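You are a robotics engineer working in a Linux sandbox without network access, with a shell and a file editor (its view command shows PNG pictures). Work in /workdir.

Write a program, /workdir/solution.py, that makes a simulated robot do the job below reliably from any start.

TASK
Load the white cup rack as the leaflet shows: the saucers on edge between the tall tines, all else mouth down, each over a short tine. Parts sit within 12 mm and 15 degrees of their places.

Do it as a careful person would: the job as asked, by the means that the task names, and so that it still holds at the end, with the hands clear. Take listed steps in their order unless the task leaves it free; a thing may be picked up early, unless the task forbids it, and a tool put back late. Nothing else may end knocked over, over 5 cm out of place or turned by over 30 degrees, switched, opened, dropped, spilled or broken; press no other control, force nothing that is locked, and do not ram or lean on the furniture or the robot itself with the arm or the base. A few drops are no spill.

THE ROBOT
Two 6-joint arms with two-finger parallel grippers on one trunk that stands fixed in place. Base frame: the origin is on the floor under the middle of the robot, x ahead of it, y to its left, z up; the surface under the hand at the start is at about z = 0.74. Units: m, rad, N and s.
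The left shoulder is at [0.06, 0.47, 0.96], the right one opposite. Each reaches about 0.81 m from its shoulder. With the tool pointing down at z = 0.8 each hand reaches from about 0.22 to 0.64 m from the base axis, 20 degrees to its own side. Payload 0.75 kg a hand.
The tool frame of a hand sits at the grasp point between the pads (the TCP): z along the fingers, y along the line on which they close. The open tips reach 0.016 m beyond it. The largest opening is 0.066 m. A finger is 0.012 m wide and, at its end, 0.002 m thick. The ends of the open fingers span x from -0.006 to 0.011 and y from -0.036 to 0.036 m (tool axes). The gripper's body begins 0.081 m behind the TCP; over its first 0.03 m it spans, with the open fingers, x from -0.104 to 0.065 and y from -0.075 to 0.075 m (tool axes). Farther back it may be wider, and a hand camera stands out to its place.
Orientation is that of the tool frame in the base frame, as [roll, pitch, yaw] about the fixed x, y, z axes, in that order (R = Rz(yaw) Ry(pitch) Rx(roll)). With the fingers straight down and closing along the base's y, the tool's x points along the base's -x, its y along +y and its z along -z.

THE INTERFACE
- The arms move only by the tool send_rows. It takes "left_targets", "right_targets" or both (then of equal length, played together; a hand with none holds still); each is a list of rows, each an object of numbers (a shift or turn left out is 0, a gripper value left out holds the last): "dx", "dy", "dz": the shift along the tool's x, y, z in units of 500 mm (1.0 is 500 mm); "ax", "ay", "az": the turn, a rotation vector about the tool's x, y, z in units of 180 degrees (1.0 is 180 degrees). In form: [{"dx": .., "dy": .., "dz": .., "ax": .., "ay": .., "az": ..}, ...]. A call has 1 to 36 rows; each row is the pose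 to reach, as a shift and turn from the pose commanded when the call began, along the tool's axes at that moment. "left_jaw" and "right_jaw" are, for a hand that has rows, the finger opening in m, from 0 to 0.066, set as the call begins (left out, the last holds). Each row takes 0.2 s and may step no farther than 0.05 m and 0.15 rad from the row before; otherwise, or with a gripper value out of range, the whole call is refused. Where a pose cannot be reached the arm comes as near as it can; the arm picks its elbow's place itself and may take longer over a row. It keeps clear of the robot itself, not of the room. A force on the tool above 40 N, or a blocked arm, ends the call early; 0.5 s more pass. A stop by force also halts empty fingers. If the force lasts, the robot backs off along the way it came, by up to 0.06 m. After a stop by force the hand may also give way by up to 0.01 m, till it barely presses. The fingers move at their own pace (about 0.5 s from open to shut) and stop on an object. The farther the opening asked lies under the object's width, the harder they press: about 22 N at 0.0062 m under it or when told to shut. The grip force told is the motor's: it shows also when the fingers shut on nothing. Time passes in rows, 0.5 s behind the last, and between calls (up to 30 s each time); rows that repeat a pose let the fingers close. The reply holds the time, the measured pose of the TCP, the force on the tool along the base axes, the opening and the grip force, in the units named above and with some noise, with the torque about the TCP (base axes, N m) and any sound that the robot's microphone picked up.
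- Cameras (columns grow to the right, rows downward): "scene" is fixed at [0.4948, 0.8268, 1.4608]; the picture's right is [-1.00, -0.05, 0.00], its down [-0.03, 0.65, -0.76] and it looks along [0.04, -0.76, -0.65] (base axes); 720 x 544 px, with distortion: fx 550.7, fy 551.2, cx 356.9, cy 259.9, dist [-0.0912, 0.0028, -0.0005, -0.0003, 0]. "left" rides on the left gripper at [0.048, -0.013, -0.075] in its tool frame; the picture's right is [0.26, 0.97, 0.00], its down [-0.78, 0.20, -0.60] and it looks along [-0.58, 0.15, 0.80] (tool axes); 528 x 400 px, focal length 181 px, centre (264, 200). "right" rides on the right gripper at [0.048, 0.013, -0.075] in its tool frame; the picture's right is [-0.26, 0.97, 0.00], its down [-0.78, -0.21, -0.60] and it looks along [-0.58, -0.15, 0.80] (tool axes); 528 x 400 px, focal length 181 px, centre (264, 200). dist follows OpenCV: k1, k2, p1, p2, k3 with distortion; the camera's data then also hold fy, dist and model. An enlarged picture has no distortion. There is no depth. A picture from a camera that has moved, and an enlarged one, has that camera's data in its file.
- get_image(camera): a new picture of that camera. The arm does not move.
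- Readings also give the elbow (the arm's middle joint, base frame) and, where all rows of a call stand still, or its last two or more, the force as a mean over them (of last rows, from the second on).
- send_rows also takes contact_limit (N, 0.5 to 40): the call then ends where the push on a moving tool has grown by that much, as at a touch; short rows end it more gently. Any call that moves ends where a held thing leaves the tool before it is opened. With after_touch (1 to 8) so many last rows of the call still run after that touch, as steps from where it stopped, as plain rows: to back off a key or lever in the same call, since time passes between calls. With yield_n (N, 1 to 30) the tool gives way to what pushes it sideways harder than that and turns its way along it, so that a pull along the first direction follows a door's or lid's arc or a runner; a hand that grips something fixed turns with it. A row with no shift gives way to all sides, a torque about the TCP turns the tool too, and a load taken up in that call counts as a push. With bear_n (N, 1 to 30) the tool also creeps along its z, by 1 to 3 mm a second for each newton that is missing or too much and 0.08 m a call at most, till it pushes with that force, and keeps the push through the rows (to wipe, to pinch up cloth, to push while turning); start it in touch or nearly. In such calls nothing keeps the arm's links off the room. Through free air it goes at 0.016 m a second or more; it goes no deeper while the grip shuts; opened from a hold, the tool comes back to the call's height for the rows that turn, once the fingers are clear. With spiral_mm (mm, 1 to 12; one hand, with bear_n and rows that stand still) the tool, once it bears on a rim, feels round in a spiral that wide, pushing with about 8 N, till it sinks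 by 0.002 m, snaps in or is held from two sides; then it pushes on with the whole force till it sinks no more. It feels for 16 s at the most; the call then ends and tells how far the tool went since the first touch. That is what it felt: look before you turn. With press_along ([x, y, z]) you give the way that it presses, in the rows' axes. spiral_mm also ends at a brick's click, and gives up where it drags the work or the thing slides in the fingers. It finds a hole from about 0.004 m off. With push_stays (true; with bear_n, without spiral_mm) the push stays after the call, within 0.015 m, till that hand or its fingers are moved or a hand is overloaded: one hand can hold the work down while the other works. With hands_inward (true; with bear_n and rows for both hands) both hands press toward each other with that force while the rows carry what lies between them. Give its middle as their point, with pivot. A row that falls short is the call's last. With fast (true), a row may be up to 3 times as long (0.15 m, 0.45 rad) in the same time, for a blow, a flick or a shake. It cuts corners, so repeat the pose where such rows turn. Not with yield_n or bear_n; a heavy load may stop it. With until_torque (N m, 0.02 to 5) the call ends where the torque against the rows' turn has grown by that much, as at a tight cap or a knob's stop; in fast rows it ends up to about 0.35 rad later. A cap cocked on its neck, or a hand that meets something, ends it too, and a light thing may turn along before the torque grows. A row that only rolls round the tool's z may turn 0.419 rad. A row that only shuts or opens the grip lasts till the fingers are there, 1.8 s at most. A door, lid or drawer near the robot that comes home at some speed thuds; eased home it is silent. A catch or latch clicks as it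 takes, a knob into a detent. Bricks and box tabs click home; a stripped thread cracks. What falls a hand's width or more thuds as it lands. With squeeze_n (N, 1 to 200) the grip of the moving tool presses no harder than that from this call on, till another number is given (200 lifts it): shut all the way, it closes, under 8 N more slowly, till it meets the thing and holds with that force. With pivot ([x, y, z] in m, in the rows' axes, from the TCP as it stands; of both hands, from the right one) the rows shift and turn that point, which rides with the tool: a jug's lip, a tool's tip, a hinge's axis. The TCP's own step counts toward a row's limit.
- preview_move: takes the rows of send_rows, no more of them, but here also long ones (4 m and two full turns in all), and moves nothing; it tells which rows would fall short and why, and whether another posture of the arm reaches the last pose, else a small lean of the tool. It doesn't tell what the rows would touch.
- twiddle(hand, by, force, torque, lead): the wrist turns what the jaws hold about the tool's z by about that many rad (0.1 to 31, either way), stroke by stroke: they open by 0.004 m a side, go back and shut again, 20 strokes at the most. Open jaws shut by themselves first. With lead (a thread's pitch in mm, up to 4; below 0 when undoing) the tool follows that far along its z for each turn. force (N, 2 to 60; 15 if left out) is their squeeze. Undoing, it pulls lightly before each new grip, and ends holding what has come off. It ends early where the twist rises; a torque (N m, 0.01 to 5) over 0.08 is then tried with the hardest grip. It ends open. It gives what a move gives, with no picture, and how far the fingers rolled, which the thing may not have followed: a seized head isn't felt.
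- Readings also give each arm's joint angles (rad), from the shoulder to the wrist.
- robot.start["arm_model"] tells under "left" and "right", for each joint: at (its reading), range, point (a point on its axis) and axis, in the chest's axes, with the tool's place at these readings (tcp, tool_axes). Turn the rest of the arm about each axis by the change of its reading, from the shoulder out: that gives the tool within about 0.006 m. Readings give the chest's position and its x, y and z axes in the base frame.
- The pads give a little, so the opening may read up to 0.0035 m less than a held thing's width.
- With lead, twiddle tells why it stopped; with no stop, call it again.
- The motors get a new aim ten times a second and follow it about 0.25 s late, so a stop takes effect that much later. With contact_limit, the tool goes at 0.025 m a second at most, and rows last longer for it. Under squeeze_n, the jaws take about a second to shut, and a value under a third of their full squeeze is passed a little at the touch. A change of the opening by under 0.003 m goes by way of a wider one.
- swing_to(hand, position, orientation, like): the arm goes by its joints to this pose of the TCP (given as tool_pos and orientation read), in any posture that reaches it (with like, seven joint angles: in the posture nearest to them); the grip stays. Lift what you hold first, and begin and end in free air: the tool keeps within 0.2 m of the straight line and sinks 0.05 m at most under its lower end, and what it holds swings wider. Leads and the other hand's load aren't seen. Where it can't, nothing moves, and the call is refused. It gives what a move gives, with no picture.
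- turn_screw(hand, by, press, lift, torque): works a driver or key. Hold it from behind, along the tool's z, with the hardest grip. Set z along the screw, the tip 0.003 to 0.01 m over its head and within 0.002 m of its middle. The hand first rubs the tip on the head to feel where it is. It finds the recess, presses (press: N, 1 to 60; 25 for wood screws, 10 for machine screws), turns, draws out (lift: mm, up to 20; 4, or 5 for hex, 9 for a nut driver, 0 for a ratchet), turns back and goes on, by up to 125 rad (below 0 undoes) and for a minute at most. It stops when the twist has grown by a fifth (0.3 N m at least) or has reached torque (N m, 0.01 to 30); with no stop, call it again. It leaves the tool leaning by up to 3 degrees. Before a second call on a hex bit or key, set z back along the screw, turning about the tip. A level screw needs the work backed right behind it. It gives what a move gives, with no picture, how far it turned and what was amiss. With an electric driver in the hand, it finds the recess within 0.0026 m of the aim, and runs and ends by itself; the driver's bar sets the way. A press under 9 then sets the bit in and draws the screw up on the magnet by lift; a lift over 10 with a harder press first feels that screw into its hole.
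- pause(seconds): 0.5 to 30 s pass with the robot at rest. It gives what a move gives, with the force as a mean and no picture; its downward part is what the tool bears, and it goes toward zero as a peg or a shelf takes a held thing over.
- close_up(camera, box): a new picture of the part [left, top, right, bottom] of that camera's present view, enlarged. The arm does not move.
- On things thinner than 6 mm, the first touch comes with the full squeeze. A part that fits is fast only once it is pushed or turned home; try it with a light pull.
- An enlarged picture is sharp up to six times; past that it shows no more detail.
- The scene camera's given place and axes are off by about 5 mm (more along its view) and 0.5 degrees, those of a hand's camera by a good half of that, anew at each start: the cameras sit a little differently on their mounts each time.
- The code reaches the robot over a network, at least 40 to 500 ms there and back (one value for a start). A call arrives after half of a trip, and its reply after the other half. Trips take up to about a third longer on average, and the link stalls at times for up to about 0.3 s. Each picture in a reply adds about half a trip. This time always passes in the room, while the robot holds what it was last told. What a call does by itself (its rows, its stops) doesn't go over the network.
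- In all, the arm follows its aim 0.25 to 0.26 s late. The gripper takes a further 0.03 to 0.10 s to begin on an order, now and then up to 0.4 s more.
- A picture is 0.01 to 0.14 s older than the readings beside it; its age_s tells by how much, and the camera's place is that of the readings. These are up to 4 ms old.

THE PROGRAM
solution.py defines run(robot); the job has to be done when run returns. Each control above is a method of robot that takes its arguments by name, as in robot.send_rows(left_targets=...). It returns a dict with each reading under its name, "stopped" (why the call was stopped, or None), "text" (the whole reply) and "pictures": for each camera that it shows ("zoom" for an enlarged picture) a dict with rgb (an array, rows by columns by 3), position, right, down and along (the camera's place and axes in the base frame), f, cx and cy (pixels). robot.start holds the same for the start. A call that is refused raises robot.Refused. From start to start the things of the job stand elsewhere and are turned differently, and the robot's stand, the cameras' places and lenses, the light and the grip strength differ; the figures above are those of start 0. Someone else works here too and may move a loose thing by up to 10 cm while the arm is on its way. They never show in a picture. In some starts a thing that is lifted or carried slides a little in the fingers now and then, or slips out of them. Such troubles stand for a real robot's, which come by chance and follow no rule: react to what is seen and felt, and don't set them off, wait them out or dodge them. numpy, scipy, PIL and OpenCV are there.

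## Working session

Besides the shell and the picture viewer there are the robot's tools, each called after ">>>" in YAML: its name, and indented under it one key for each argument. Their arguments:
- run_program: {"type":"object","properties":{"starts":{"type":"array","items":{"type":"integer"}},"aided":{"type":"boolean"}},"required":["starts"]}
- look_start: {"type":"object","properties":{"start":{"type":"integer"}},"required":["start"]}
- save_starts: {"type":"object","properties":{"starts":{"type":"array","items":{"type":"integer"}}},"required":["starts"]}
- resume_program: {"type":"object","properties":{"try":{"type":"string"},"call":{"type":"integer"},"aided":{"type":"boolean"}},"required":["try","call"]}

Start 0 reads:
t: 0.0
left_tool_pos: [0.2624, 0.1242, 1.0877]
left_orientation: [3.133, -0.003, 3.142]
left_force: [-0.7, 0.7, -1.3]
left_wrist_torque: [-0.05, -0.02, 0.0]
left_width: 0.0661
left_grasp_force: 0.1
left_joint angles: [1.042, 0.155, 0.0, 1.279, 0.0, 1.716, 1.04]
left_elbow: [0.1159, 0.3791, 1.2482]
right_tool_pos: [0.3435, -0.0845, 0.9765]
right_orientation: [-3.131, -0.009, -3.138]
right_force: [-0.4, -0.5, 0.4]
right_wrist_torque: [0.01, 0.0, 0.02]
right_width: 0.0661
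right_grasp_force: 0.0
right_joint angles: [0.937, 0.445, 0.0, 1.222, 0.002, 1.489, 0.934]
right_elbow: [0.1664, -0.3217, 1.2051]
chest position: [0.0, 0.0001, 0.9599]
chest axes: [[1.0, 0.0, 0.0], [0.0, 1.0, 0.0], [0.0, 0.0, 1.0]]
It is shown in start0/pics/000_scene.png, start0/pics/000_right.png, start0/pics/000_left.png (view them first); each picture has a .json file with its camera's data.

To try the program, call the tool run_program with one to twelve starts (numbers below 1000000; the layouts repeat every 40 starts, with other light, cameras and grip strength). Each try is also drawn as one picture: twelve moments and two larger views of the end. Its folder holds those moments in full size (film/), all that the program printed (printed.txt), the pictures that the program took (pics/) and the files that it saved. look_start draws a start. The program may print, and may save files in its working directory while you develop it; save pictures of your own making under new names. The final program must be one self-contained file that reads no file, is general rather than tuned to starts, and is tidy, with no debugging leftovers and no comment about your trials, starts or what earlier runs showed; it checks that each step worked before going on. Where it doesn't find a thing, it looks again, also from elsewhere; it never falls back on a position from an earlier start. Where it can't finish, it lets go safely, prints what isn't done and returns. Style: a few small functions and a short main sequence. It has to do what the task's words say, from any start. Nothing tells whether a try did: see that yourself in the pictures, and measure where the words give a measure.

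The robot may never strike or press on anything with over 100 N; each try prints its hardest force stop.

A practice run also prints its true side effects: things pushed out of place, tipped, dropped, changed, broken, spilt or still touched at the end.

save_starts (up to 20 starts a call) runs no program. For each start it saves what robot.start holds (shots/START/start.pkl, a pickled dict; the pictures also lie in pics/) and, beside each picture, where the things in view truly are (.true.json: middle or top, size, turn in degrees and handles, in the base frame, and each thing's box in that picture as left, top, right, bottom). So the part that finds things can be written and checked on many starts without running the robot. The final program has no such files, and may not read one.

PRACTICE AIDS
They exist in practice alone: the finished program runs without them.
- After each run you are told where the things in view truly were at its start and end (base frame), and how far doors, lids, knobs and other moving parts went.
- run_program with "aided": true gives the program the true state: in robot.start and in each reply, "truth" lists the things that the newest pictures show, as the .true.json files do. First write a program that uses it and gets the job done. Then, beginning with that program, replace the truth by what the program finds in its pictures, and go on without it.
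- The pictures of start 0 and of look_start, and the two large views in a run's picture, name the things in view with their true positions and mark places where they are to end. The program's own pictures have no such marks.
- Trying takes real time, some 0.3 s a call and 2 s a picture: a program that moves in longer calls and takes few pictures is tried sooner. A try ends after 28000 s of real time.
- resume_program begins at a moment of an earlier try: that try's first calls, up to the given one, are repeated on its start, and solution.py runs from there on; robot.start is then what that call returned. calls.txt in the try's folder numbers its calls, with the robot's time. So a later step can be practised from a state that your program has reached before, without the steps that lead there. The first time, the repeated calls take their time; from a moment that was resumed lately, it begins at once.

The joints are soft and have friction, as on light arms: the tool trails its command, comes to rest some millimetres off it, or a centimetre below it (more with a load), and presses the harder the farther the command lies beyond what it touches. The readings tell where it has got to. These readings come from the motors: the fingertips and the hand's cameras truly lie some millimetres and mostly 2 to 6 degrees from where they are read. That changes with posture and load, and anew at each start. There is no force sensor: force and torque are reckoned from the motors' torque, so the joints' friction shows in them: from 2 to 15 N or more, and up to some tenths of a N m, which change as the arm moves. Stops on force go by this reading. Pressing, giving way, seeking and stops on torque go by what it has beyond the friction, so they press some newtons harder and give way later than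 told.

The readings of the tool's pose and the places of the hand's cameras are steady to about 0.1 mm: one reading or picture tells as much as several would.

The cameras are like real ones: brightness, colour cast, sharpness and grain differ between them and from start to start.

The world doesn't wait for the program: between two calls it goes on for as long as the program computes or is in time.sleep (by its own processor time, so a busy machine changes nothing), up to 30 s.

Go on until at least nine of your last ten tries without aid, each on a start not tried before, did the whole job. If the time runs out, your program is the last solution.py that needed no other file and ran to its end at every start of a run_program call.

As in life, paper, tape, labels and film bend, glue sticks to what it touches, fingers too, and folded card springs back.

```bash
cd /workdir; ls -laR . | head -50; cat start0/pics/*.json; nproc; free -g; python3 -c "import cv2, scipy, numpy; print(cv2.__version__, scipy.__version__, numpy.__version__)"; pip list 2>/dev/null
```

```text
.:
total 16
drwxr-xr-x  4 agent agent 4096 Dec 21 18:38 .
drwxr-xr-x 22 root  root  4096 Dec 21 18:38 ..
drwxr-xr-x  2 agent agent 4096 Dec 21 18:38 pics
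drwxr-xr-x  3 agent agent 4096 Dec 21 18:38 start0

./pics:
total 8
drwxr-xr-x 2 agent agent 4096 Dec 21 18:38 .
drwxr-xr-x 4 agent agent 4096 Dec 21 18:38 ..

./start0:
total 12
drwxr-xr-x 3 agent agent 4096 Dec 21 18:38 .
drwxr-xr-x 4 agent agent 4096 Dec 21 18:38 ..
drwxr-xr-x 2 agent agent 4096 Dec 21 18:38 pics

./start0/pics:
total 1156
drwxr-xr-x 2 agent agent   4096 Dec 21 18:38 .
drwxr-xr-x 3 agent agent   4096 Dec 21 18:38 ..
-rw-r--r-- 1 agent agent    195 Jan  1  1970 000_left.json
-rw-r--r-- 1 agent agent 303578 Jan  1  1970 000_left.png
-rw-r--r-- 1 agent agent    201 Jan  1  1970 000_right.json
-rw-r--r-- 1 agent agent 308746 Jan  1  1970 000_right.png
-rw-r--r-- 1 agent agent    279 Jan  1  1970 000_scene.json
-rw-r--r-- 1 agent agent 543049 Jan  1  1970 000_scene.png
{"position": [0.2152, 0.1106, 1.1628], "right": [-0.2559, 0.9666, 0.0109], "down": [0.7778, 0.1992, 0.5961], "along": [0.574, 0.161, -0.8029], "f": 180.8, "cx": 264.0, "cy": 200.0, "age_s": 0.03}{"position": [0.2961, -0.0722, 1.0522], "right": [0.2527, 0.9675, -0.0113], "down": [0.7812, -0.1971, 0.5924], "along": [0.5709, -0.1585, -0.8056], "f": 180.8, "cx": 264.0, "cy": 200.0, "age_s": 0.045}{"position": [0.4948, 0.8268, 1.4608], "right": [-0.9989, -0.0479, 0.0], "down": [-0.0311, 0.6474, -0.7615], "along": [0.0365, -0.7606, -0.6482], "f": 550.7, "cx": 356.9, "cy": 259.9, "fy": 551.2, "dist": [-0.0912, 0.0028, -0.0005, -0.0003, 0], "model": "radial", "age_s": 0.054}2
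               total        used        free      shared  buff/cache   available
Mem:               3           0           3           0           0           3
Swap:              0           0           0
4.12.0 1.16.1 2.3.5
```

View /workdir/start0/pics/000_scene.png

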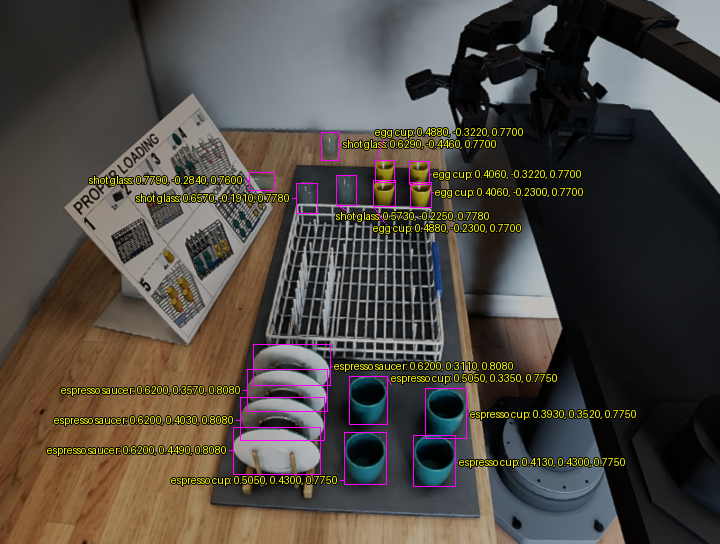

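View /workdir/start0/pics/000_right.png

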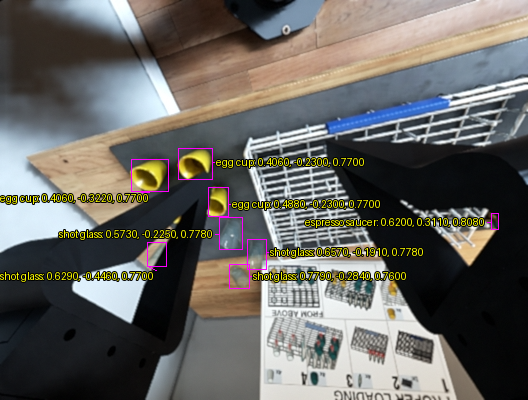

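View /workdir/start0/pics/000_left.png

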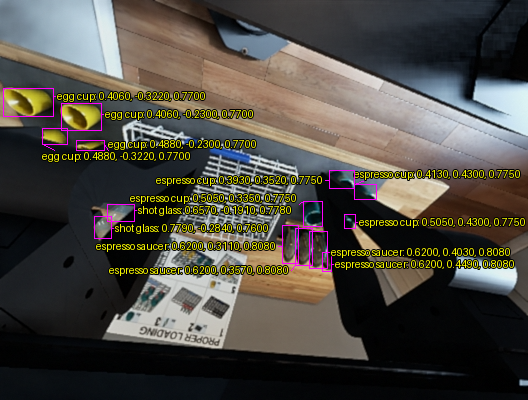

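>>> save_starts:
  starts: [0,1,2,3,4,5,6,7,8,9,10,11,12,13,14,15,16,17,18,19]

```text
shots/0: start.pkl, pics/000_scene.true.json, pics/000_right.true.json, pics/000_left.true.json
shots/1: start.pkl, pics/000_scene.true.json, pics/000_right.true.json, pics/000_left.true.json
shots/2: start.pkl, pics/000_scene.true.json, pics/000_right.true.json, pics/000_left.true.json
shots/3: start.pkl, pics/000_scene.true.json, pics/000_right.true.json, pics/000_left.true.json
shots/4: start.pkl, pics/000_scene.true.json, pics/000_right.true.json, pics/000_left.true.json
shots/5: start.pkl, pics/000_scene.true.json, pics/000_right.true.json, pics/000_left.true.json
shots/6: start.pkl, pics/000_scene.true.json, pics/000_right.true.json, pics/000_left.true.json
shots/7: start.pkl, pics/000_scene.true.json, pics/000_right.true.json, pics/000_left.true.json
shots/8: start.pkl, pics/000_scene.true.json, pics/000_right.true.json, pics/000_left.true.json
shots/9: start.pkl, pics/000_scene.true.json, pics/000_right.true.json, pics/000_left.true.json
shots/10: start.pkl, pics/000_scene.true.json, pics/000_right.true.json, pics/000_left.true.json
shots/11: start.pkl, pics/000_scene.true.json, pics/000_right.true.json, pics/000_left.true.json
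shots/12: start.pkl, pics/000_scene.true.json, pics/000_right.true.json, pics/000_left.true.json
shots/13: start.pkl, pics/000_scene.true.json, pics/000_right.true.json, pics/000_left.true.json
shots/14: start.pkl, pics/000_scene.true.json, pics/000_right.true.json, pics/000_left.true.json
shots/15: start.pkl, pics/000_scene.true.json, pics/000_right.true.json, pics/000_left.true.json
shots/16: start.pkl, pics/000_scene.true.json, pics/000_right.true.json, pics/000_left.true.json
shots/17: start.pkl, pics/000_scene.true.json, pics/000_right.true.json, pics/000_left.true.json
shots/18: start.pkl, pics/000_scene.true.json, pics/000_right.true.json, pics/000_left.true.json
shots/19: start.pkl, pics/000_scene.true.json, pics/000_right.true.json, pics/000_left.true.json
```

>>> look_start:
  start: 1

```text
t: 0.0
left_tool_pos: [0.3336, 0.1203, 1.0276]
left_orientation: [3.131, -0.007, 3.142]
left_force: [-1.0, 0.4, -0.4]
left_wrist_torque: [-0.01, -0.01, -0.01]
left_width: 0.0659
left_grasp_force: 0.1
left_joint angles: [0.908, 0.304, 0.0, 1.271, 0.0, 1.58, 0.906]
left_elbow: [0.1509, 0.3568, 1.2257]
right_tool_pos: [0.325, -0.1398, 1.0645]
right_orientation: [-3.138, -0.007, -3.14]
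right_force: [0.6, -0.5, -0.4]
right_wrist_torque: [-0.06, 0.0, -0.03]
right_width: 0.0661
right_grasp_force: 0.0
right_joint angles: [0.894, 0.229, 0.0, 1.257, 0.003, 1.663, 0.89]
right_elbow: [0.1412, -0.3708, 1.2388]
chest position: [-0.0, 0.0, 0.9601]
chest axes: [[1.0, 0.0, 0.0], [0.0, 1.0, 0.0], [0.0, 0.0, 1.0]]
pictures: runs/002_start1/pics/000_scene.png, runs/002_start1/pics/000_right.png, runs/002_start1/pics/000_left.png
```

```bash
cd /workdir; ls -R shots/0 runs; python3 -c "
import json
for e in json.load(open('shots/0/pics/000_scene.true.json')): print(e)
"; cat shots/0/pics/000_scene.true.json | head -c 1500; python3 -c "
import pickle
s=pickle.load(open('shots/0/start.pkl','rb'))
for k,v in s.items():
    if k!='pictures': print(k,v)
print({k:{a:(b if a!='rgb' else b.shape) for a,b in v.items()} for k,v in s['pictures'].items()})
"
```

```text
runs:
002_start1

runs/002_start1:
pics

runs/002_start1/pics:
000_left.json
000_left.png
000_right.json
000_right.png
000_scene.json
000_scene.png

shots/0:
pics
start.pkl

shots/0/pics:
000_left.json
000_left.png
000_left.true.json
000_right.json
000_right.png
000_right.true.json
000_scene.json
000_scene.png
000_scene.true.json
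time_s
things
{"time_s": 0.0, "things": [{"name": "espresso saucer", "centre": [0.62, 0.449, 0.808], "size": [0.115, 0.115, 0.014], "yaw": -90.0, "tilt": 89, "foot_top_z": [0.75, 0.865], "box": [233, 427, 320, 474]}, {"name": "espresso saucer", "centre": [0.62, 0.403, 0.808], "size": [0.115, 0.115, 0.014], "yaw": -90.0, "tilt": 89, "foot_top_z": [0.75, 0.865], "box": [240, 397, 324, 440]}, {"name": "espresso saucer", "centre": [0.62, 0.357, 0.808], "size": [0.115, 0.115, 0.014], "yaw": -90.0, "tilt": 89, "foot_top_z": [0.75, 0.865], "box": [247, 369, 327, 411]}, {"name": "espresso saucer", "centre": [0.62, 0.311, 0.808], "size": [0.115, 0.115, 0.014], "yaw": -90.0, "tilt": 89, "foot_top_z": [0.75, 0.865], "box": [253, 344, 330, 385]}, {"name": "espresso cup", "centre": [0.505, 0.43, 0.775], "size": [0.055, 0.055, 0.054], "yaw": -90.0, "tilt": 0, "foot_top_z": [0.748, 0.802], "box": [344, 432, 386, 484]}, {"name": "espresso cup", "centre": [0.505, 0.335, 0.775], "size": [0.055, 0.055, 0.054], "yaw": -90.0, "tilt": 0, "foot_top_z": [0.748, 0.802], "box": [349, 376, 387, 424]}, {"name": "espresso cup", "centre": [0.413, 0.43, 0.775], "size": [0.055, 0.055, 0.054], "yaw": -90.0, "tilt": 0, "foot_top_z": [0.748, 0.802], "box": [413, 435, 455, 486]}, {"name": "espresso cup", "centre": [0.393, 0.352, 0.775], "size": [0.055, 0.055, 0.054], "yaw": 76.0, "tilt": 0, "foot_top_z": [0.748, 0.802], "box": [425, 388, 466, 438]}, {"name": "shot glass", "centre": [0.657, -0.191, 0.778], "size": [0.046, 0.0stopped None
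text t: 0.0
left_tool_pos: [0.2624, 0.1242, 1.0877]
left_orientation: [3.133, -0.003, 3.142]
left_force: [-0.7, 0.7, -1.3]
left_wrist_torque: [-0.05, -0.02, 0.0]
left_width: 0.0661
left_grasp_force: 0.1
left_joint angles: [1.042, 0.155, 0.0, 1.279, 0.0, 1.716, 1.04]
left_elbow: [0.1159, 0.3791, 1.2482]
right_tool_pos: [0.3435, -0.0845, 0.9765]
right_orientation: [-3.131, -0.009, -3.138]
right_force: [-0.4, -0.5, 0.4]
right_wrist_torque: [0.01, 0.0, 0.02]
right_width: 0.0661
right_grasp_force: 0.0
right_joint angles: [0.937, 0.445, 0.0, 1.222, 0.002, 1.489, 0.934]
right_elbow: [0.1664, -0.3217, 1.2051]
chest position: [0.0, 0.0001, 0.9599]
chest axes: [[1.0, 0.0, 0.0], [0.0, 1.0, 0.0], [0.0, 0.0, 1.0]]
t 0.0
left_tool_pos [0.2624, 0.1242, 1.0877]
left_orientation [3.133, -0.003, 3.142]
left_force [-0.7, 0.7, -1.3]
left_wrist_torque [-0.05, -0.02, 0.0]
left_width 0.0661
left_grasp_force 0.1
left_joint angles [1.042, 0.155, 0.0, 1.279, 0.0, 1.716, 1.04]
left_elbow [0.1159, 0.3791, 1.2482]
right_tool_pos [0.3435, -0.0845, 0.9765]
right_orientation [-3.131, -0.009, -3.138]
right_force [-0.4, -0.5, 0.4]
right_wrist_torque [0.01, 0.0, 0.02]
right_width 0.0661
right_grasp_force 0.0
right_joint angles [0.937, 0.445, 0.0, 1.222, 0.002, 1.489, 0.934]
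right_elbow [0.1664, -0.3217, 1.2051]
chest position [0.0, 0.0001, 0.9599]
chest axes [[1.0, 0.0, 0.0], [0.0, 1.0, 0.0], [0.0, 0.0, 1.0]]
arm_model {'left': {'at': [1.04196, 0.15533, 0.0, 1.2802, -0.00052, 1.71601, 1.04057], 'range': [[-3.05433, 3.05433], [-1.81514, 1.22173], [0.0, 0.0], [0.03491, 3.10669], [-3.05433, 3.05433], [-1.8326, 2.19911], [-3.05433, 3.05433]], 'point': [[0.06, 0.47, -0.0481], [0.06, 0.47, 0.0], [0.06, 0.47, 0.0], [0.1131, 0.3791, 0.2872], [0.2131, 0.208, 0.3141], [0.2631, 0.1225, 0.3276], [0.2626, 0.1234, 0.2229]], 'axis': [[0.0, 0.0, -1.0], [0.8634, 0.5046, 0.0], [0.0, 0.0, 0.0], [0.8634, 0.5046, 0.0], [-0.5, 0.8555, -0.1348], [0.8633, 0.5046, 0.0004], [0.0047, -0.0088, 1.0]], 'slides': [False, False, False, False, False, False, False], 'tcp': [0.2623, 0.1242, 0.1279], 'tool_axes': [[-1.0, 0.0005, 0.0039], [0.0006, 1.0, 0.0088], [-0.0039, 0.0088, -1.0]]}, 'right': {'at': [0.93689, 0.44506, 0.0, 1.22173, 0.00105, 1.48894, 0.93288], 'range': [[-3.05433, 3.05433], [-1.81514, 1.22173], [0.0, 0.0], [0.03491, 3.10669], [-3.05433, 3.05433], [-1.8326, 2.19911], [-3.05433, 3.05433]], 'point': [[0.06, -0.47, -0.048], [0.06, -0.47, 0.0], [0.06, -0.47, 0.0], [0.1683, -0.3226, 0.2451], [0.2863, -0.1622, 0.2259], [0.3452, -0.082, 0.2164], [0.3443, -0.0832, 0.1116]], 'axis': [[0.0, 0.0, 1.0], [-0.8057, 0.5923, 0.0], [0.0, 0.0, 0.0], [-0.8057, 0.5923, 0.0], [0.5896, 0.802, -0.0959], [-0.8056, 0.5924, 0.001], [-0.0092, -0.0109, -0.9999]], 'slides': [False, False, False, False, False, False, False], 'tcp': [0.3435, -0.0842, 0.0166], 'tool_axes': [[-1.0, -0.003, 0.0085], [-0.0031, 0.9999, -0.0109], [-0.0084, -0.0109, -0.9999]]}}
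{'scene': {'position': array([0.4948, 0.8268, 1.4608]), 'right': array([-0.9989, -0.0479,  0.    ]), 'down': array([-0.0311,  0.6474, -0.7615]), 'along': array([ 0.0365, -0.7606, -0.6482]), 'f': 550.7, 'cx': 356.9, 'cy': 259.9, 'fy': 551.2, 'dist': array([-0.0912,  0.0028, -0.0005, -0.0003,  0.    ]), 'model': 'radial', 'age_s': 0.054, 'rgb': (544, 720, 3)}, 'right': {'position': array([ 0.2961, -0.0722,  1.0522]), 'right': array([ 0.2527,  0.9675, -0.0113]), 'down': array([ 0.7812, -0.1971,  0.5924]), 'along': array([ 0.5709, -0.1585, -0.8056]), 'f': 180.8, 'cx': 264.0, 'cy': 200.0, 'age_s': 0.045, 'rgb': (400, 528, 3)}, 'left': {'position': array([0.2152, 0.1106, 1.1628]), 'right': array([-0.2559,  0.9666,  0.0109]), 'down': array([0.7778, 0.1992, 0.5961]), 'along': array([ 0.574 ,  0.161 , -0.8029]), 'f': 180.8, 'cx': 264.0, 'cy': 200.0, 'age_s': 0.03, 'rgb': (400, 528, 3)}}
```

View /workdir/runs/002_start1/pics/000_scene.png

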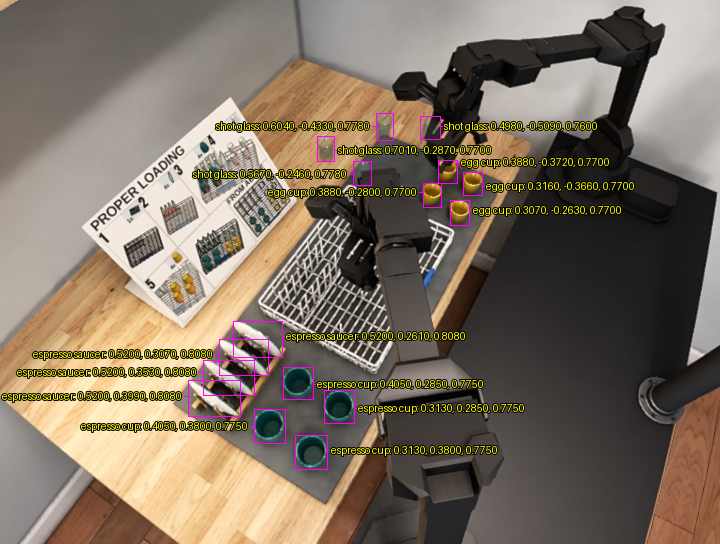

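>>> save_starts:
  starts: [20,21,22,23,24,25,26,27,28,29,30,31,32,33,34,35,36,37,38,39]

```text
shots/20: start.pkl, pics/000_scene.true.json, pics/000_right.true.json, pics/000_left.true.json
shots/21: start.pkl, pics/000_scene.true.json, pics/000_right.true.json, pics/000_left.true.json
shots/22: start.pkl, pics/000_scene.true.json, pics/000_right.true.json, pics/000_left.true.json
shots/23: start.pkl, pics/000_scene.true.json, pics/000_right.true.json, pics/000_left.true.json
shots/24: start.pkl, pics/000_scene.true.json, pics/000_right.true.json, pics/000_left.true.json
shots/25: start.pkl, pics/000_scene.true.json, pics/000_right.true.json, pics/000_left.true.json
shots/26: start.pkl, pics/000_scene.true.json, pics/000_right.true.json, pics/000_left.true.json
shots/27: start.pkl, pics/000_scene.true.json, pics/000_right.true.json, pics/000_left.true.json
shots/28: start.pkl, pics/000_scene.true.json, pics/000_right.true.json, pics/000_left.true.json
shots/29: start.pkl, pics/000_scene.true.json, pics/000_right.true.json, pics/000_left.true.json
shots/30: start.pkl, pics/000_scene.true.json, pics/000_right.true.json, pics/000_left.true.json
shots/31: start.pkl, pics/000_scene.true.json, pics/000_right.true.json, pics/000_left.true.json
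shots/32: start.pkl, pics/000_scene.true.json, pics/000_right.true.json, pics/000_left.true.json
shots/33: start.pkl, pics/000_scene.true.json, pics/000_right.true.json, pics/000_left.true.json
shots/34: start.pkl, pics/000_scene.true.json, pics/000_right.true.json, pics/000_left.true.json
shots/35: start.pkl, pics/000_scene.true.json, pics/000_right.true.json, pics/000_left.true.json
shots/36: start.pkl, pics/000_scene.true.json, pics/000_right.true.json, pics/000_left.true.json
shots/37: start.pkl, pics/000_scene.true.json, pics/000_right.true.json, pics/000_left.true.json
shots/38: start.pkl, pics/000_scene.true.json, pics/000_right.true.json, pics/000_left.true.json
shots/39: start.pkl, pics/000_scene.true.json, pics/000_right.true.json, pics/000_left.true.json
```

```bash
cd /workdir; python3 -c "
import json
for s in [0,1]:
  print(s)
  for e in json.load(open(f'shots/{s}/pics/000_scene.true.json'))['things']: print(e)
"
python3 -c "
import cv2, numpy as np
for k in range(0,20,6):
    ims=[]
    for s in range(k,k+6):
        im=cv2.imread(f'shots/{s}/pics/000_scene.png') if s<20 else None
        if im is None: im=np.zeros((544,720,3),np.uint8)
        cv2.putText(im,str(s),(10,30),0,1,(0,0,255),2)
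        ims.append(im)
    cv2.imwrite(f'pics/sheet{k}.png',np.vstack([np.hstack(ims[:3]),np.hstack(ims[3:])]))
"
```

```text
0
{'name': 'espresso saucer', 'centre': [0.62, 0.449, 0.808], 'size': [0.115, 0.115, 0.014], 'yaw': -90.0, 'tilt': 89, 'foot_top_z': [0.75, 0.865], 'box': [233, 427, 320, 474]}
{'name': 'espresso saucer', 'centre': [0.62, 0.403, 0.808], 'size': [0.115, 0.115, 0.014], 'yaw': -90.0, 'tilt': 89, 'foot_top_z': [0.75, 0.865], 'box': [240, 397, 324, 440]}
{'name': 'espresso saucer', 'centre': [0.62, 0.357, 0.808], 'size': [0.115, 0.115, 0.014], 'yaw': -90.0, 'tilt': 89, 'foot_top_z': [0.75, 0.865], 'box': [247, 369, 327, 411]}
{'name': 'espresso saucer', 'centre': [0.62, 0.311, 0.808], 'size': [0.115, 0.115, 0.014], 'yaw': -90.0, 'tilt': 89, 'foot_top_z': [0.75, 0.865], 'box': [253, 344, 330, 385]}
{'name': 'espresso cup', 'centre': [0.505, 0.43, 0.775], 'size': [0.055, 0.055, 0.054], 'yaw': -90.0, 'tilt': 0, 'foot_top_z': [0.748, 0.802], 'box': [344, 432, 386, 484]}
{'name': 'espresso cup', 'centre': [0.505, 0.335, 0.775], 'size': [0.055, 0.055, 0.054], 'yaw': -90.0, 'tilt': 0, 'foot_top_z': [0.748, 0.802], 'box': [349, 376, 387, 424]}
{'name': 'espresso cup', 'centre': [0.413, 0.43, 0.775], 'size': [0.055, 0.055, 0.054], 'yaw': -90.0, 'tilt': 0, 'foot_top_z': [0.748, 0.802], 'box': [413, 435, 455, 486]}
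{'name': 'espresso cup', 'centre': [0.393, 0.352, 0.775], 'size': [0.055, 0.055, 0.054], 'yaw': 76.0, 'tilt': 0, 'foot_top_z': [0.748, 0.802], 'box': [425, 388, 466, 438]}
{'name': 'shot glass', 'centre': [0.657, -0.191, 0.778], 'size': [0.046, 0.046, 0.06], 'yaw': 22.0, 'tilt': 0, 'foot_top_z': [0.748, 0.808], 'box': [296, 183, 317, 213]}
{'name': 'shot glass', 'centre': [0.779, -0.284, 0.76], 'size': [0.046, 0.046, 0.06], 'yaw': 104.0, 'tilt': 85, 'foot_top_z': [0.725, 0.795], 'box': [249, 172, 274, 190]}
{'name': 'shot glass', 'centre': [0.573, -0.225, 0.778], 'size': [0.046, 0.046, 0.06], 'yaw': -90.0, 'tilt': 0, 'foot_top_z': [0.748, 0.808], 'box': [336, 175, 356, 205]}
{'name': 'shot glass', 'centre': [0.629, -0.446, 0.77], 'size': [0.046, 0.046, 0.06], 'yaw': 159.0, 'tilt': 0, 'foot_top_z': [0.74, 0.8], 'box': [321, 132, 339, 160]}
{'name': 'egg cup', 'centre': [0.488, -0.23, 0.77], 'size': [0.047, 0.047, 0.044], 'yaw': -90.0, 'tilt': 0, 'foot_top_z': [0.748, 0.792], 'box': [373, 180, 395, 206]}
{'name': 'egg cup', 'centre': [0.488, -0.322, 0.77], 'size': [0.047, 0.047, 0.044], 'yaw': -90.0, 'tilt': 0, 'foot_top_z': [0.748, 0.792], 'box': [375, 160, 394, 182]}
{'name': 'egg cup', 'centre': [0.406, -0.23, 0.77], 'size': [0.047, 0.047, 0.044], 'yaw': -90.0, 'tilt': 0, 'foot_top_z': [0.748, 0.792], 'box': [410, 182, 431, 207]}
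{'name': 'egg cup', 'centre': [0.406, -0.322, 0.77], 'size': [0.047, 0.047, 0.044], 'yaw': -90.0, 'tilt': 0, 'foot_top_z': [0.748, 0.792], 'box': [409, 161, 429, 184]}
1
{'name': 'espresso saucer', 'centre': [0.52, 0.399, 0.808], 'size': [0.115, 0.115, 0.014], 'yaw': -90.0, 'tilt': 89, 'foot_top_z': [0.75, 0.865], 'box': [188, 380, 240, 416]}
{'name': 'espresso saucer', 'centre': [0.52, 0.353, 0.808], 'size': [0.115, 0.115, 0.014], 'yaw': -90.0, 'tilt': 89, 'foot_top_z': [0.75, 0.865], 'box': [203, 360, 254, 395]}
{'name': 'espresso saucer', 'centre': [0.52, 0.307, 0.808], 'size': [0.115, 0.115, 0.014], 'yaw': -90.0, 'tilt': 89, 'foot_top_z': [0.75, 0.865], 'box': [219, 339, 268, 375]}
{'name': 'espresso saucer', 'centre': [0.52, 0.261, 0.808], 'size': [0.115, 0.115, 0.014], 'yaw': -90.0, 'tilt': 89, 'foot_top_z': [0.75, 0.865], 'box': [233, 321, 282, 357]}
{'name': 'espresso cup', 'centre': [0.405, 0.38, 0.775], 'size': [0.055, 0.055, 0.054], 'yaw': -90.0, 'tilt': 0, 'foot_top_z': [0.748, 0.802], 'box': [254, 409, 285, 443]}
{'name': 'espresso cup', 'centre': [0.405, 0.285, 0.775], 'size': [0.055, 0.055, 0.054], 'yaw': -90.0, 'tilt': 0, 'foot_top_z': [0.748, 0.802], 'box': [283, 367, 313, 399]}
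{'name': 'espresso cup', 'centre': [0.313, 0.38, 0.775], 'size': [0.055, 0.055, 0.054], 'yaw': -90.0, 'tilt': 0, 'foot_top_z': [0.748, 0.802], 'box': [295, 435, 327, 469]}
{'name': 'espresso cup', 'centre': [0.313, 0.285, 0.775], 'size': [0.055, 0.055, 0.054], 'yaw': -90.0, 'tilt': 0, 'foot_top_z': [0.748, 0.802], 'box': [324, 390, 354, 423]}
{'name': 'shot glass', 'centre': [0.604, -0.433, 0.778], 'size': [0.046, 0.046, 0.06], 'yaw': -67.0, 'tilt': 0, 'foot_top_z': [0.748, 0.808], 'box': [376, 113, 393, 140]}
{'name': 'shot glass', 'centre': [0.498, -0.509, 0.76], 'size': [0.046, 0.046, 0.06], 'yaw': 13.0, 'tilt': 84, 'foot_top_z': [0.726, 0.794], 'box': [420, 116, 440, 139]}
{'name': 'shot glass', 'centre': [0.567, -0.246, 0.778], 'size': [0.046, 0.046, 0.06], 'yaw': 74.0, 'tilt': 0, 'foot_top_z': [0.748, 0.808], 'box': [353, 161, 371, 185]}
{'name': 'shot glass', 'centre': [0.701, -0.287, 0.77], 'size': [0.046, 0.046, 0.06], 'yaw': -108.0, 'tilt': 0, 'foot_top_z': [0.74, 0.8], 'box': [317, 136, 334, 161]}
{'name': 'egg cup', 'centre': [0.388, -0.28, 0.77], 'size': [0.047, 0.047, 0.044], 'yaw': -90.0, 'tilt': 0, 'foot_top_z': [0.748, 0.792], 'box': [423, 183, 441, 207]}
{'name': 'egg cup', 'centre': [0.388, -0.372, 0.77], 'size': [0.047, 0.047, 0.044], 'yaw': -90.0, 'tilt': 0, 'foot_top_z': [0.748, 0.792], 'box': [438, 160, 457, 183]}
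{'name': 'egg cup', 'centre': [0.307, -0.263, 0.77], 'size': [0.047, 0.047, 0.044], 'yaw': -86.0, 'tilt': 0, 'foot_top_z': [0.748, 0.792], 'box': [450, 200, 469, 225]}
{'name': 'egg cup', 'centre': [0.316, -0.366, 0.77], 'size': [0.047, 0.047, 0.044], 'yaw': -5.0, 'tilt': 0, 'foot_top_z': [0.748, 0.792], 'box': [463, 172, 482, 195]}
```

View /workdir/pics/sheet0.png

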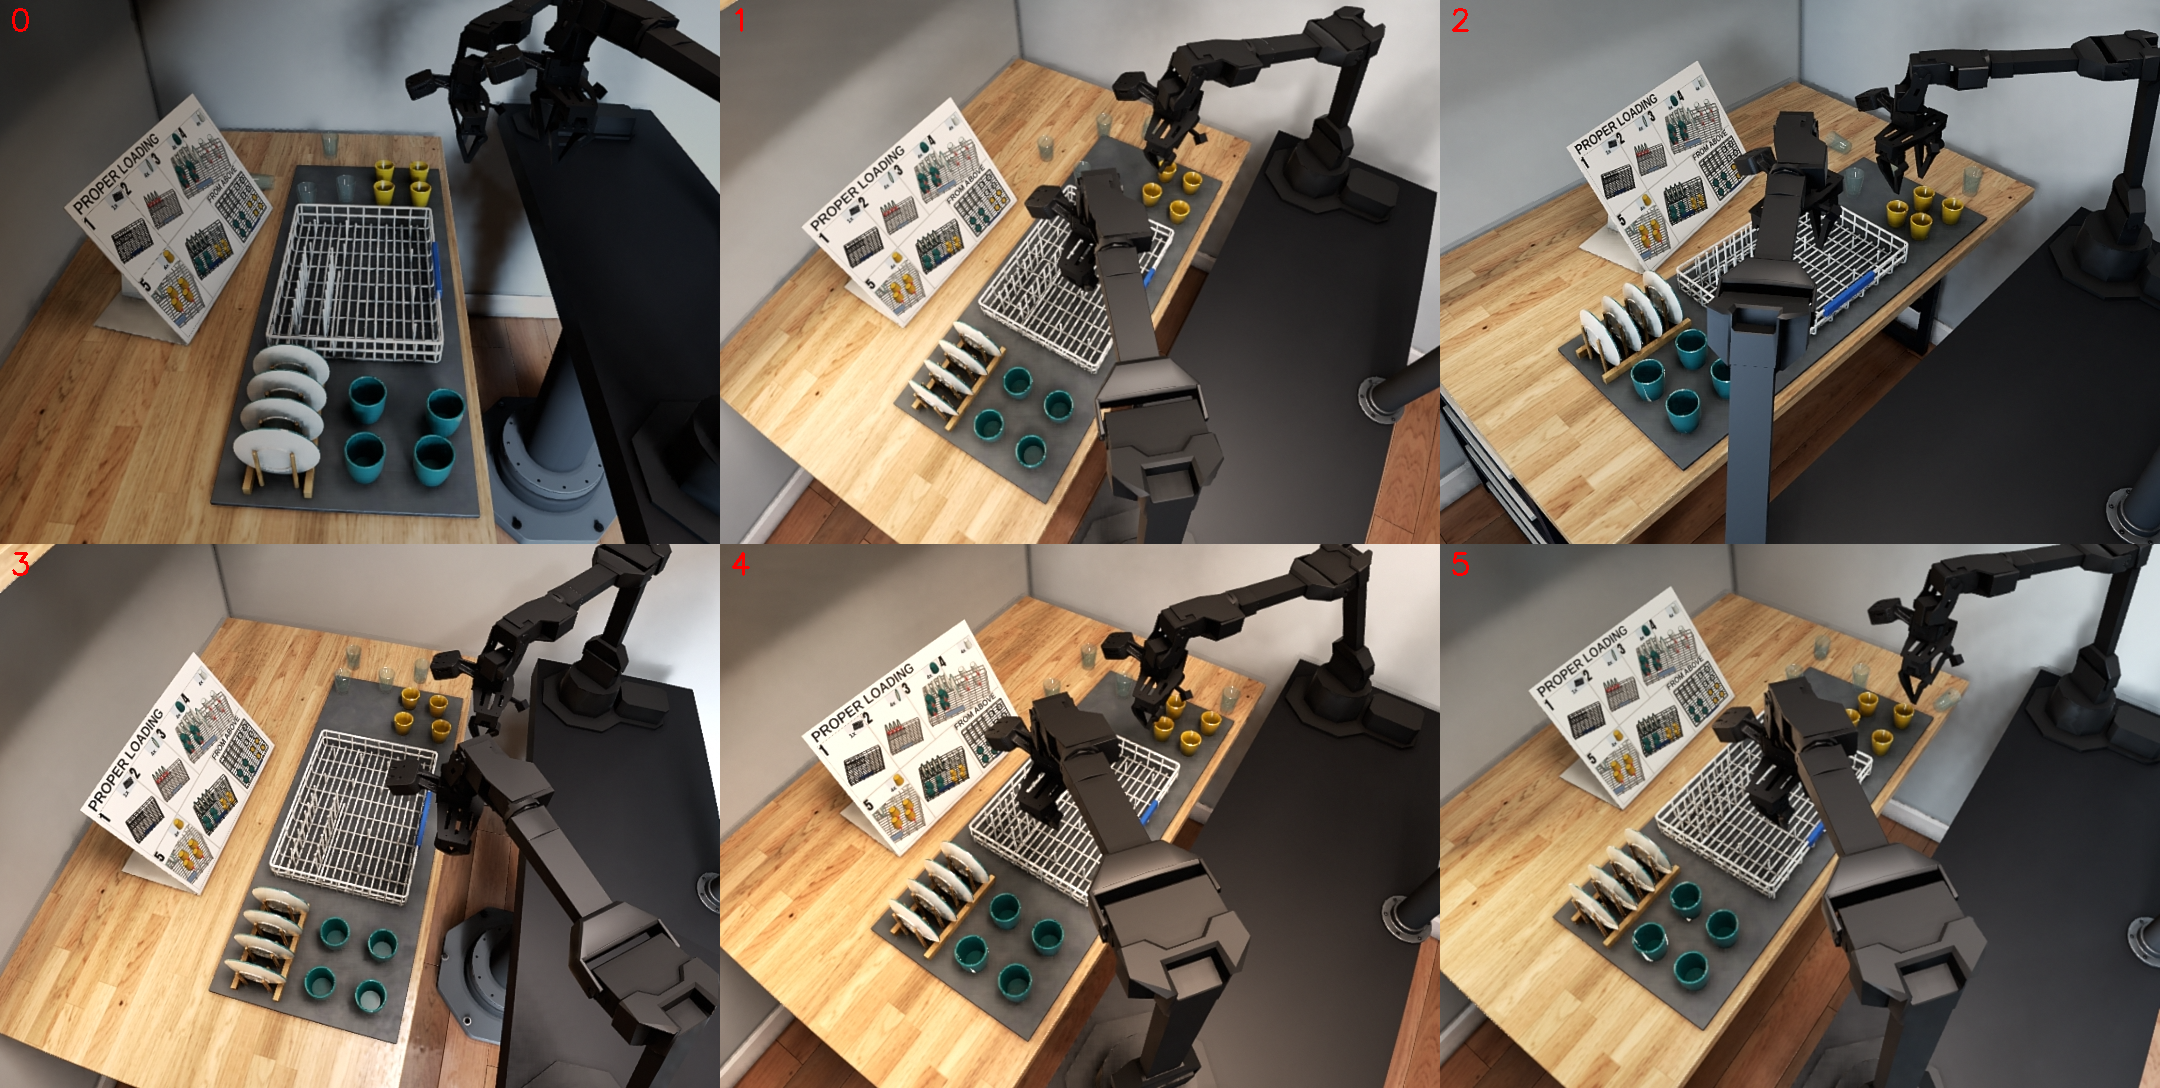

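```bash
cd /workdir; python3 -c "
import json,pickle,numpy as np
for s in range(40):
  T={}
  for c in ['scene','left','right']:
    for e in json.load(open(f'shots/{s}/pics/000_{c}.true.json'))['things']: T[(e['name'],tuple(e['centre']))]=e
  st=pickle.load(open(f'shots/{s}/start.pkl','rb'))
  print(s,'cam',st['pictures']['scene']['position'],round(st['pictures']['scene']['f']),'sh',st['arm_model']['left']['point'][1],st['chest position'], len(T))
  for n in sorted(set(k[0] for k in T)):
    print('   ',n[-6:],' '.join('(%d,%d,%d%s)'%(*[round(v*1000) for v in e['centre']],' T%d'%e['tilt'] if e['tilt']>3 and 'saucer' not in n else '') for k,e in T.items() if k[0]==n))
" > layouts.txt; head -100 layouts.txt
```

```text
0 cam [0.4948 0.8268 1.4608] 551 sh [0.06, 0.47, 0.0] [0.0, 0.0001, 0.9599] 16
    gg cup (488,-230,770) (488,-322,770) (406,-230,770) (406,-322,770)
    so cup (505,430,775) (505,335,775) (413,430,775) (393,352,775)
    saucer (620,449,808) (620,403,808) (620,357,808) (620,311,808)
     glass (657,-191,778) (779,-284,760 T85) (573,-225,778) (629,-446,770)
1 cam [0.1539 0.4821 1.6806] 477 sh [0.06, 0.47, 0.0] [-0.0, 0.0, 0.9601] 16
    gg cup (388,-280,770) (388,-372,770) (307,-263,770) (316,-366,770)
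    so cup (405,380,775) (405,285,775) (313,380,775) (313,285,775)
    saucer (520,399,808) (520,353,808) (520,307,808) (520,261,808)
     glass (604,-433,778) (498,-509,760 T84) (567,-246,778) (701,-287,770)
2 cam [-0.1723  0.6417  1.6924] 691 sh [0.06, 0.47, 0.0] [0.0001, 0.0, 0.9599] 16
    gg cup (488,-380,770) (478,-465,770) (424,-379,770) (406,-472,770)
    so cup (505,280,775) (505,185,775) (413,280,775) (413,185,775)
    saucer (620,299,808) (620,253,808) (620,207,808) (620,161,808)
     glass (781,-527,760 T84) (624,-395,778) (436,-601,770) (586,-502,778)
3 cam [0.3937 0.5044 1.6735] 477 sh [0.06, 0.47, 0.0] [0.0001, 0.0, 0.9599] 16
    gg cup (488,-330,770) (488,-422,770) (393,-328,770) (413,-413,770)
    so cup (505,330,775) (505,235,775) (413,330,775) (413,235,775)
    saucer (620,349,808) (620,303,808) (620,257,808) (620,211,808)
     glass (675,-431,778) (480,-549,760 T84) (674,-544,770) (562,-465,778)
4 cam [0.0892 0.5998 1.6312] 514 sh [0.06, 0.47, 0.0] [-0.0, 0.0, 0.9598] 16
    gg cup (379,-238,770) (388,-322,770) (306,-230,770) (293,-317,770)
    so cup (405,430,775) (405,335,775) (313,430,775) (313,335,775)
    saucer (520,449,808) (520,403,808) (520,357,808) (520,311,808)
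     glass (530,-316,778) (672,-205,770) (670,-377,770) (285,-421,770)
5 cam [0.0826 0.6191 1.6456] 542 sh [0.06, 0.47, 0.0] [-0.0002, 0.0, 0.9599] 16
    gg cup (502,-234,770) (495,-311,770) (407,-214,770) (406,-322,770)
    so cup (505,430,775) (505,335,775) (413,430,775) (418,342,775)
    saucer (620,449,808) (620,403,808) (620,357,808) (620,311,808)
     glass (691,-288,778) (346,-446,760 T84) (555,-381,778) (715,-458,760 T84)
6 cam [-0.0521  0.2258  1.6574] 535 sh [0.06, 0.47, 0.0] [0.0001, 0.0, 0.9599] 16
    gg cup (458,-317,770) (438,-422,770) (356,-330,770) (356,-422,770)
    so cup (445,345,775) (434,222,775) (363,330,775) (363,235,775)
    saucer (570,349,808) (570,303,808) (570,257,808) (570,211,808)
     glass (583,-393,778) (531,-551,760 T84) (371,-528,770) (735,-403,770)
7 cam [-0.7386  1.62    1.6422] 691 sh [0.06, 0.47, 0.0] [0.0001, -0.0001, 0.9601] 16
    gg cup (388,-330,770) (396,-439,770) (306,-330,770) (306,-422,770)
    so cup (405,330,775) (405,235,775) (313,330,775) (329,232,775)
    saucer (520,349,808) (520,303,808) (520,257,808) (520,211,808)
     glass (503,-302,778) (716,-429,770) (453,-534,760 T84) (296,-530,770)
8 cam [0.0685 0.6545 1.9698] 691 sh [0.06, 0.47, 0.0] [-0.0001, -0.0002, 0.9601] 16
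    gg cup (388,-330,770) (388,-422,770) (306,-330,770) (306,-422,770)
    so cup (405,330,775) (405,235,775) (328,343,775) (303,250,775)
    saucer (520,349,808) (520,303,808) (520,257,808) (520,211,808)
     glass (569,-382,778) (466,-303,778) (523,-556,759 T84) (646,-304,770)
9 cam [-0.0847  0.9129  1.7128] 691 sh [0.06, 0.47, 0.0] [-0.0, 0.0, 0.96] 16
    gg cup (388,-280,770) (388,-372,770) (306,-280,770) (306,-372,770)
    so cup (405,380,775) (405,285,775) (311,399,775) (313,285,775)
    saucer (520,399,808) (520,353,808) (520,307,808) (520,261,808)
     glass (656,-36,760 T85) (287,-512,760 T84) (504,-308,778) (498,-466,770)
10 cam [ 0.0361 -0.4268  1.6828] 535 sh [0.06, 0.47, 0.0] [-0.0001, -0.0, 0.9601] 16
    gg cup (505,-261,770) (488,-372,770) (422,-260,770) (406,-372,770)
    so cup (505,380,775) (505,285,775) (419,397,775) (413,285,775)
    saucer (620,399,808) (620,353,808) (620,307,808) (620,261,808)
     glass (694,-340,778) (663,-476,770) (777,-292,770) (628,-246,778)
11 cam [-0.1453  0.8089  1.7011] 691 sh [0.06, 0.47, 0.0] [0.0001, 0.0001, 0.9599] 16
    gg cup (438,-280,770) (438,-372,770) (356,-280,770) (345,-379,770)
    so cup (455,380,775) (443,278,775) (363,380,775) (353,275,775)
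    saucer (570,399,808) (570,353,808) (570,307,808) (570,261,808)
     glass (635,-249,778) (446,-501,760 T85) (769,-300,770) (527,-305,778)
12 cam [-0.2108  0.6448  1.7486] 691 sh [0.06, 0.47, 0.0] [-0.0, -0.0001, 0.96] 16
    gg cup (438,-348,770) (438,-422,770) (356,-330,770) (356,-422,770)
    so cup (455,330,775) (455,235,775) (363,330,775) (376,247,775)
    saucer (570,349,808) (570,303,808) (570,257,808) (570,211,808)
     glass (590,-299,778) (486,-551,760 T84) (763,-289,770) (612,-480,778)
13 cam [0.5524 0.7373 1.5811] 574 sh [0.06, 0.47, 0.0] [0.0, 0.0002, 0.9601] 16
    gg cup (438,-330,770) (438,-422,770) (356,-330,770) (341,-439,770)
    so cup (443,317,775) (455,235,775) (355,321,775) (363,235,775)
    saucer (570,349,808) (570,303,808) (570,257,808) (570,211,808)
     glass (725,-387,759 T84) (526,-389,778) (720,-511,760 T84) (537,-326,778)
14 cam [-0.6376  1.2829  2.1904] 691 sh [0.06, 0.47, 0.0] [0.0, -0.0001, 0.9601] 16
    gg cup (488,-380,770) (502,-457,770) (406,-380,770) (406,-472,770)
    so cup (505,280,775) (505,185,775) (413,280,775) (413,185,775)
    saucer (620,299,808) (620,253,808) (620,207,808) (620,161,808)
     glass (635,-339,778) (469,-530,778) (673,-605,760 T84) (635,-414,778)
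15 cam [-0.134   1.4808  1.9235] 691 sh [0.06, 0.47, 0.0] [-0.0001, -0.0, 0.9598] 16
    gg cup (488,-330,770) (488,-422,770) (406,-330,770) (406,-422,770)
    so cup (505,330,775) (505,235,775) (413,330,775) (413,235,775)
    saucer (620,349,808) (620,303,808) (620,257,808) (620,211,808)
     glass (776,-307,760 T84) (755,-490,770) (653,-436,778) (449,-532,770)
16 cam [0.0781 0.8151 1.9009] 691 sh [0.06, 0.47, 0.0] [0.0003, 0.0001, 0.96] 16
    gg cup (391,-261,770) (388,-372,770) (312,-261,770) (291,-381,770)
    so cup (406,361,775) (405,285,775) (319,366,775) (313,285,775)
    saucer (520,399,808) (520,353,808) (520,307,808) (520,261,808)
     glass (593,-492,770) (687,-258,770) (480,-416,778) (555,-347,778)
17 cam [0.2247 0.4543 1.6502] 514 sh [0.06, 0.47, 0.0] [-0.0001, -0.0, 0.96] 16
    gg cup (488,-330,770) (488,-422,770) (406,-330,770) (390,-412,770)
    so cup (505,330,775) (495,243,775) (413,330,775) (397,221,775)
    saucer (620,349,808) (620,303,808) (620,257,808) (620,211,808)
     glass (783,-362,770) (565,-370,778) (616,-551,760 T85) (377,-517,770)
18 cam [0.1647 0.7041 1.5999] 541 sh [0.06, 0.47, 0.0] [0.0, -0.0001, 0.9599] 16
    gg cup (397,-246,770) (388,-322,770) (287,-227,770) (306,-322,770)
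    so cup (405,430,775) (405,335,775) (296,424,775) (313,335,775)
    saucer (520,449,808) (520,403,808) (520,357,808) (520,311,808)
     glass (637,-257,770) (500,-196,778) (454,-436,770) (562,-454,760 T84)
19 cam [-0.2926  0.8839  2.2329] 691 sh [0.06, 0.47, 0.0] [-0.0001, -0.0001, 0.96] 16
    gg cup (438,-230,770) (438,-322,770) (356,-230,770) (365,-332,770)
    so cup (439,430,775) (455,335,775) (363,430,775) (365,316,775)
    saucer (570,449,808) (570,403,808) (570,357,808) (570,311,808)
     glass (455,-450,770) (618,-232,778) (546,-192,778) (656,-458,760 T84)
```

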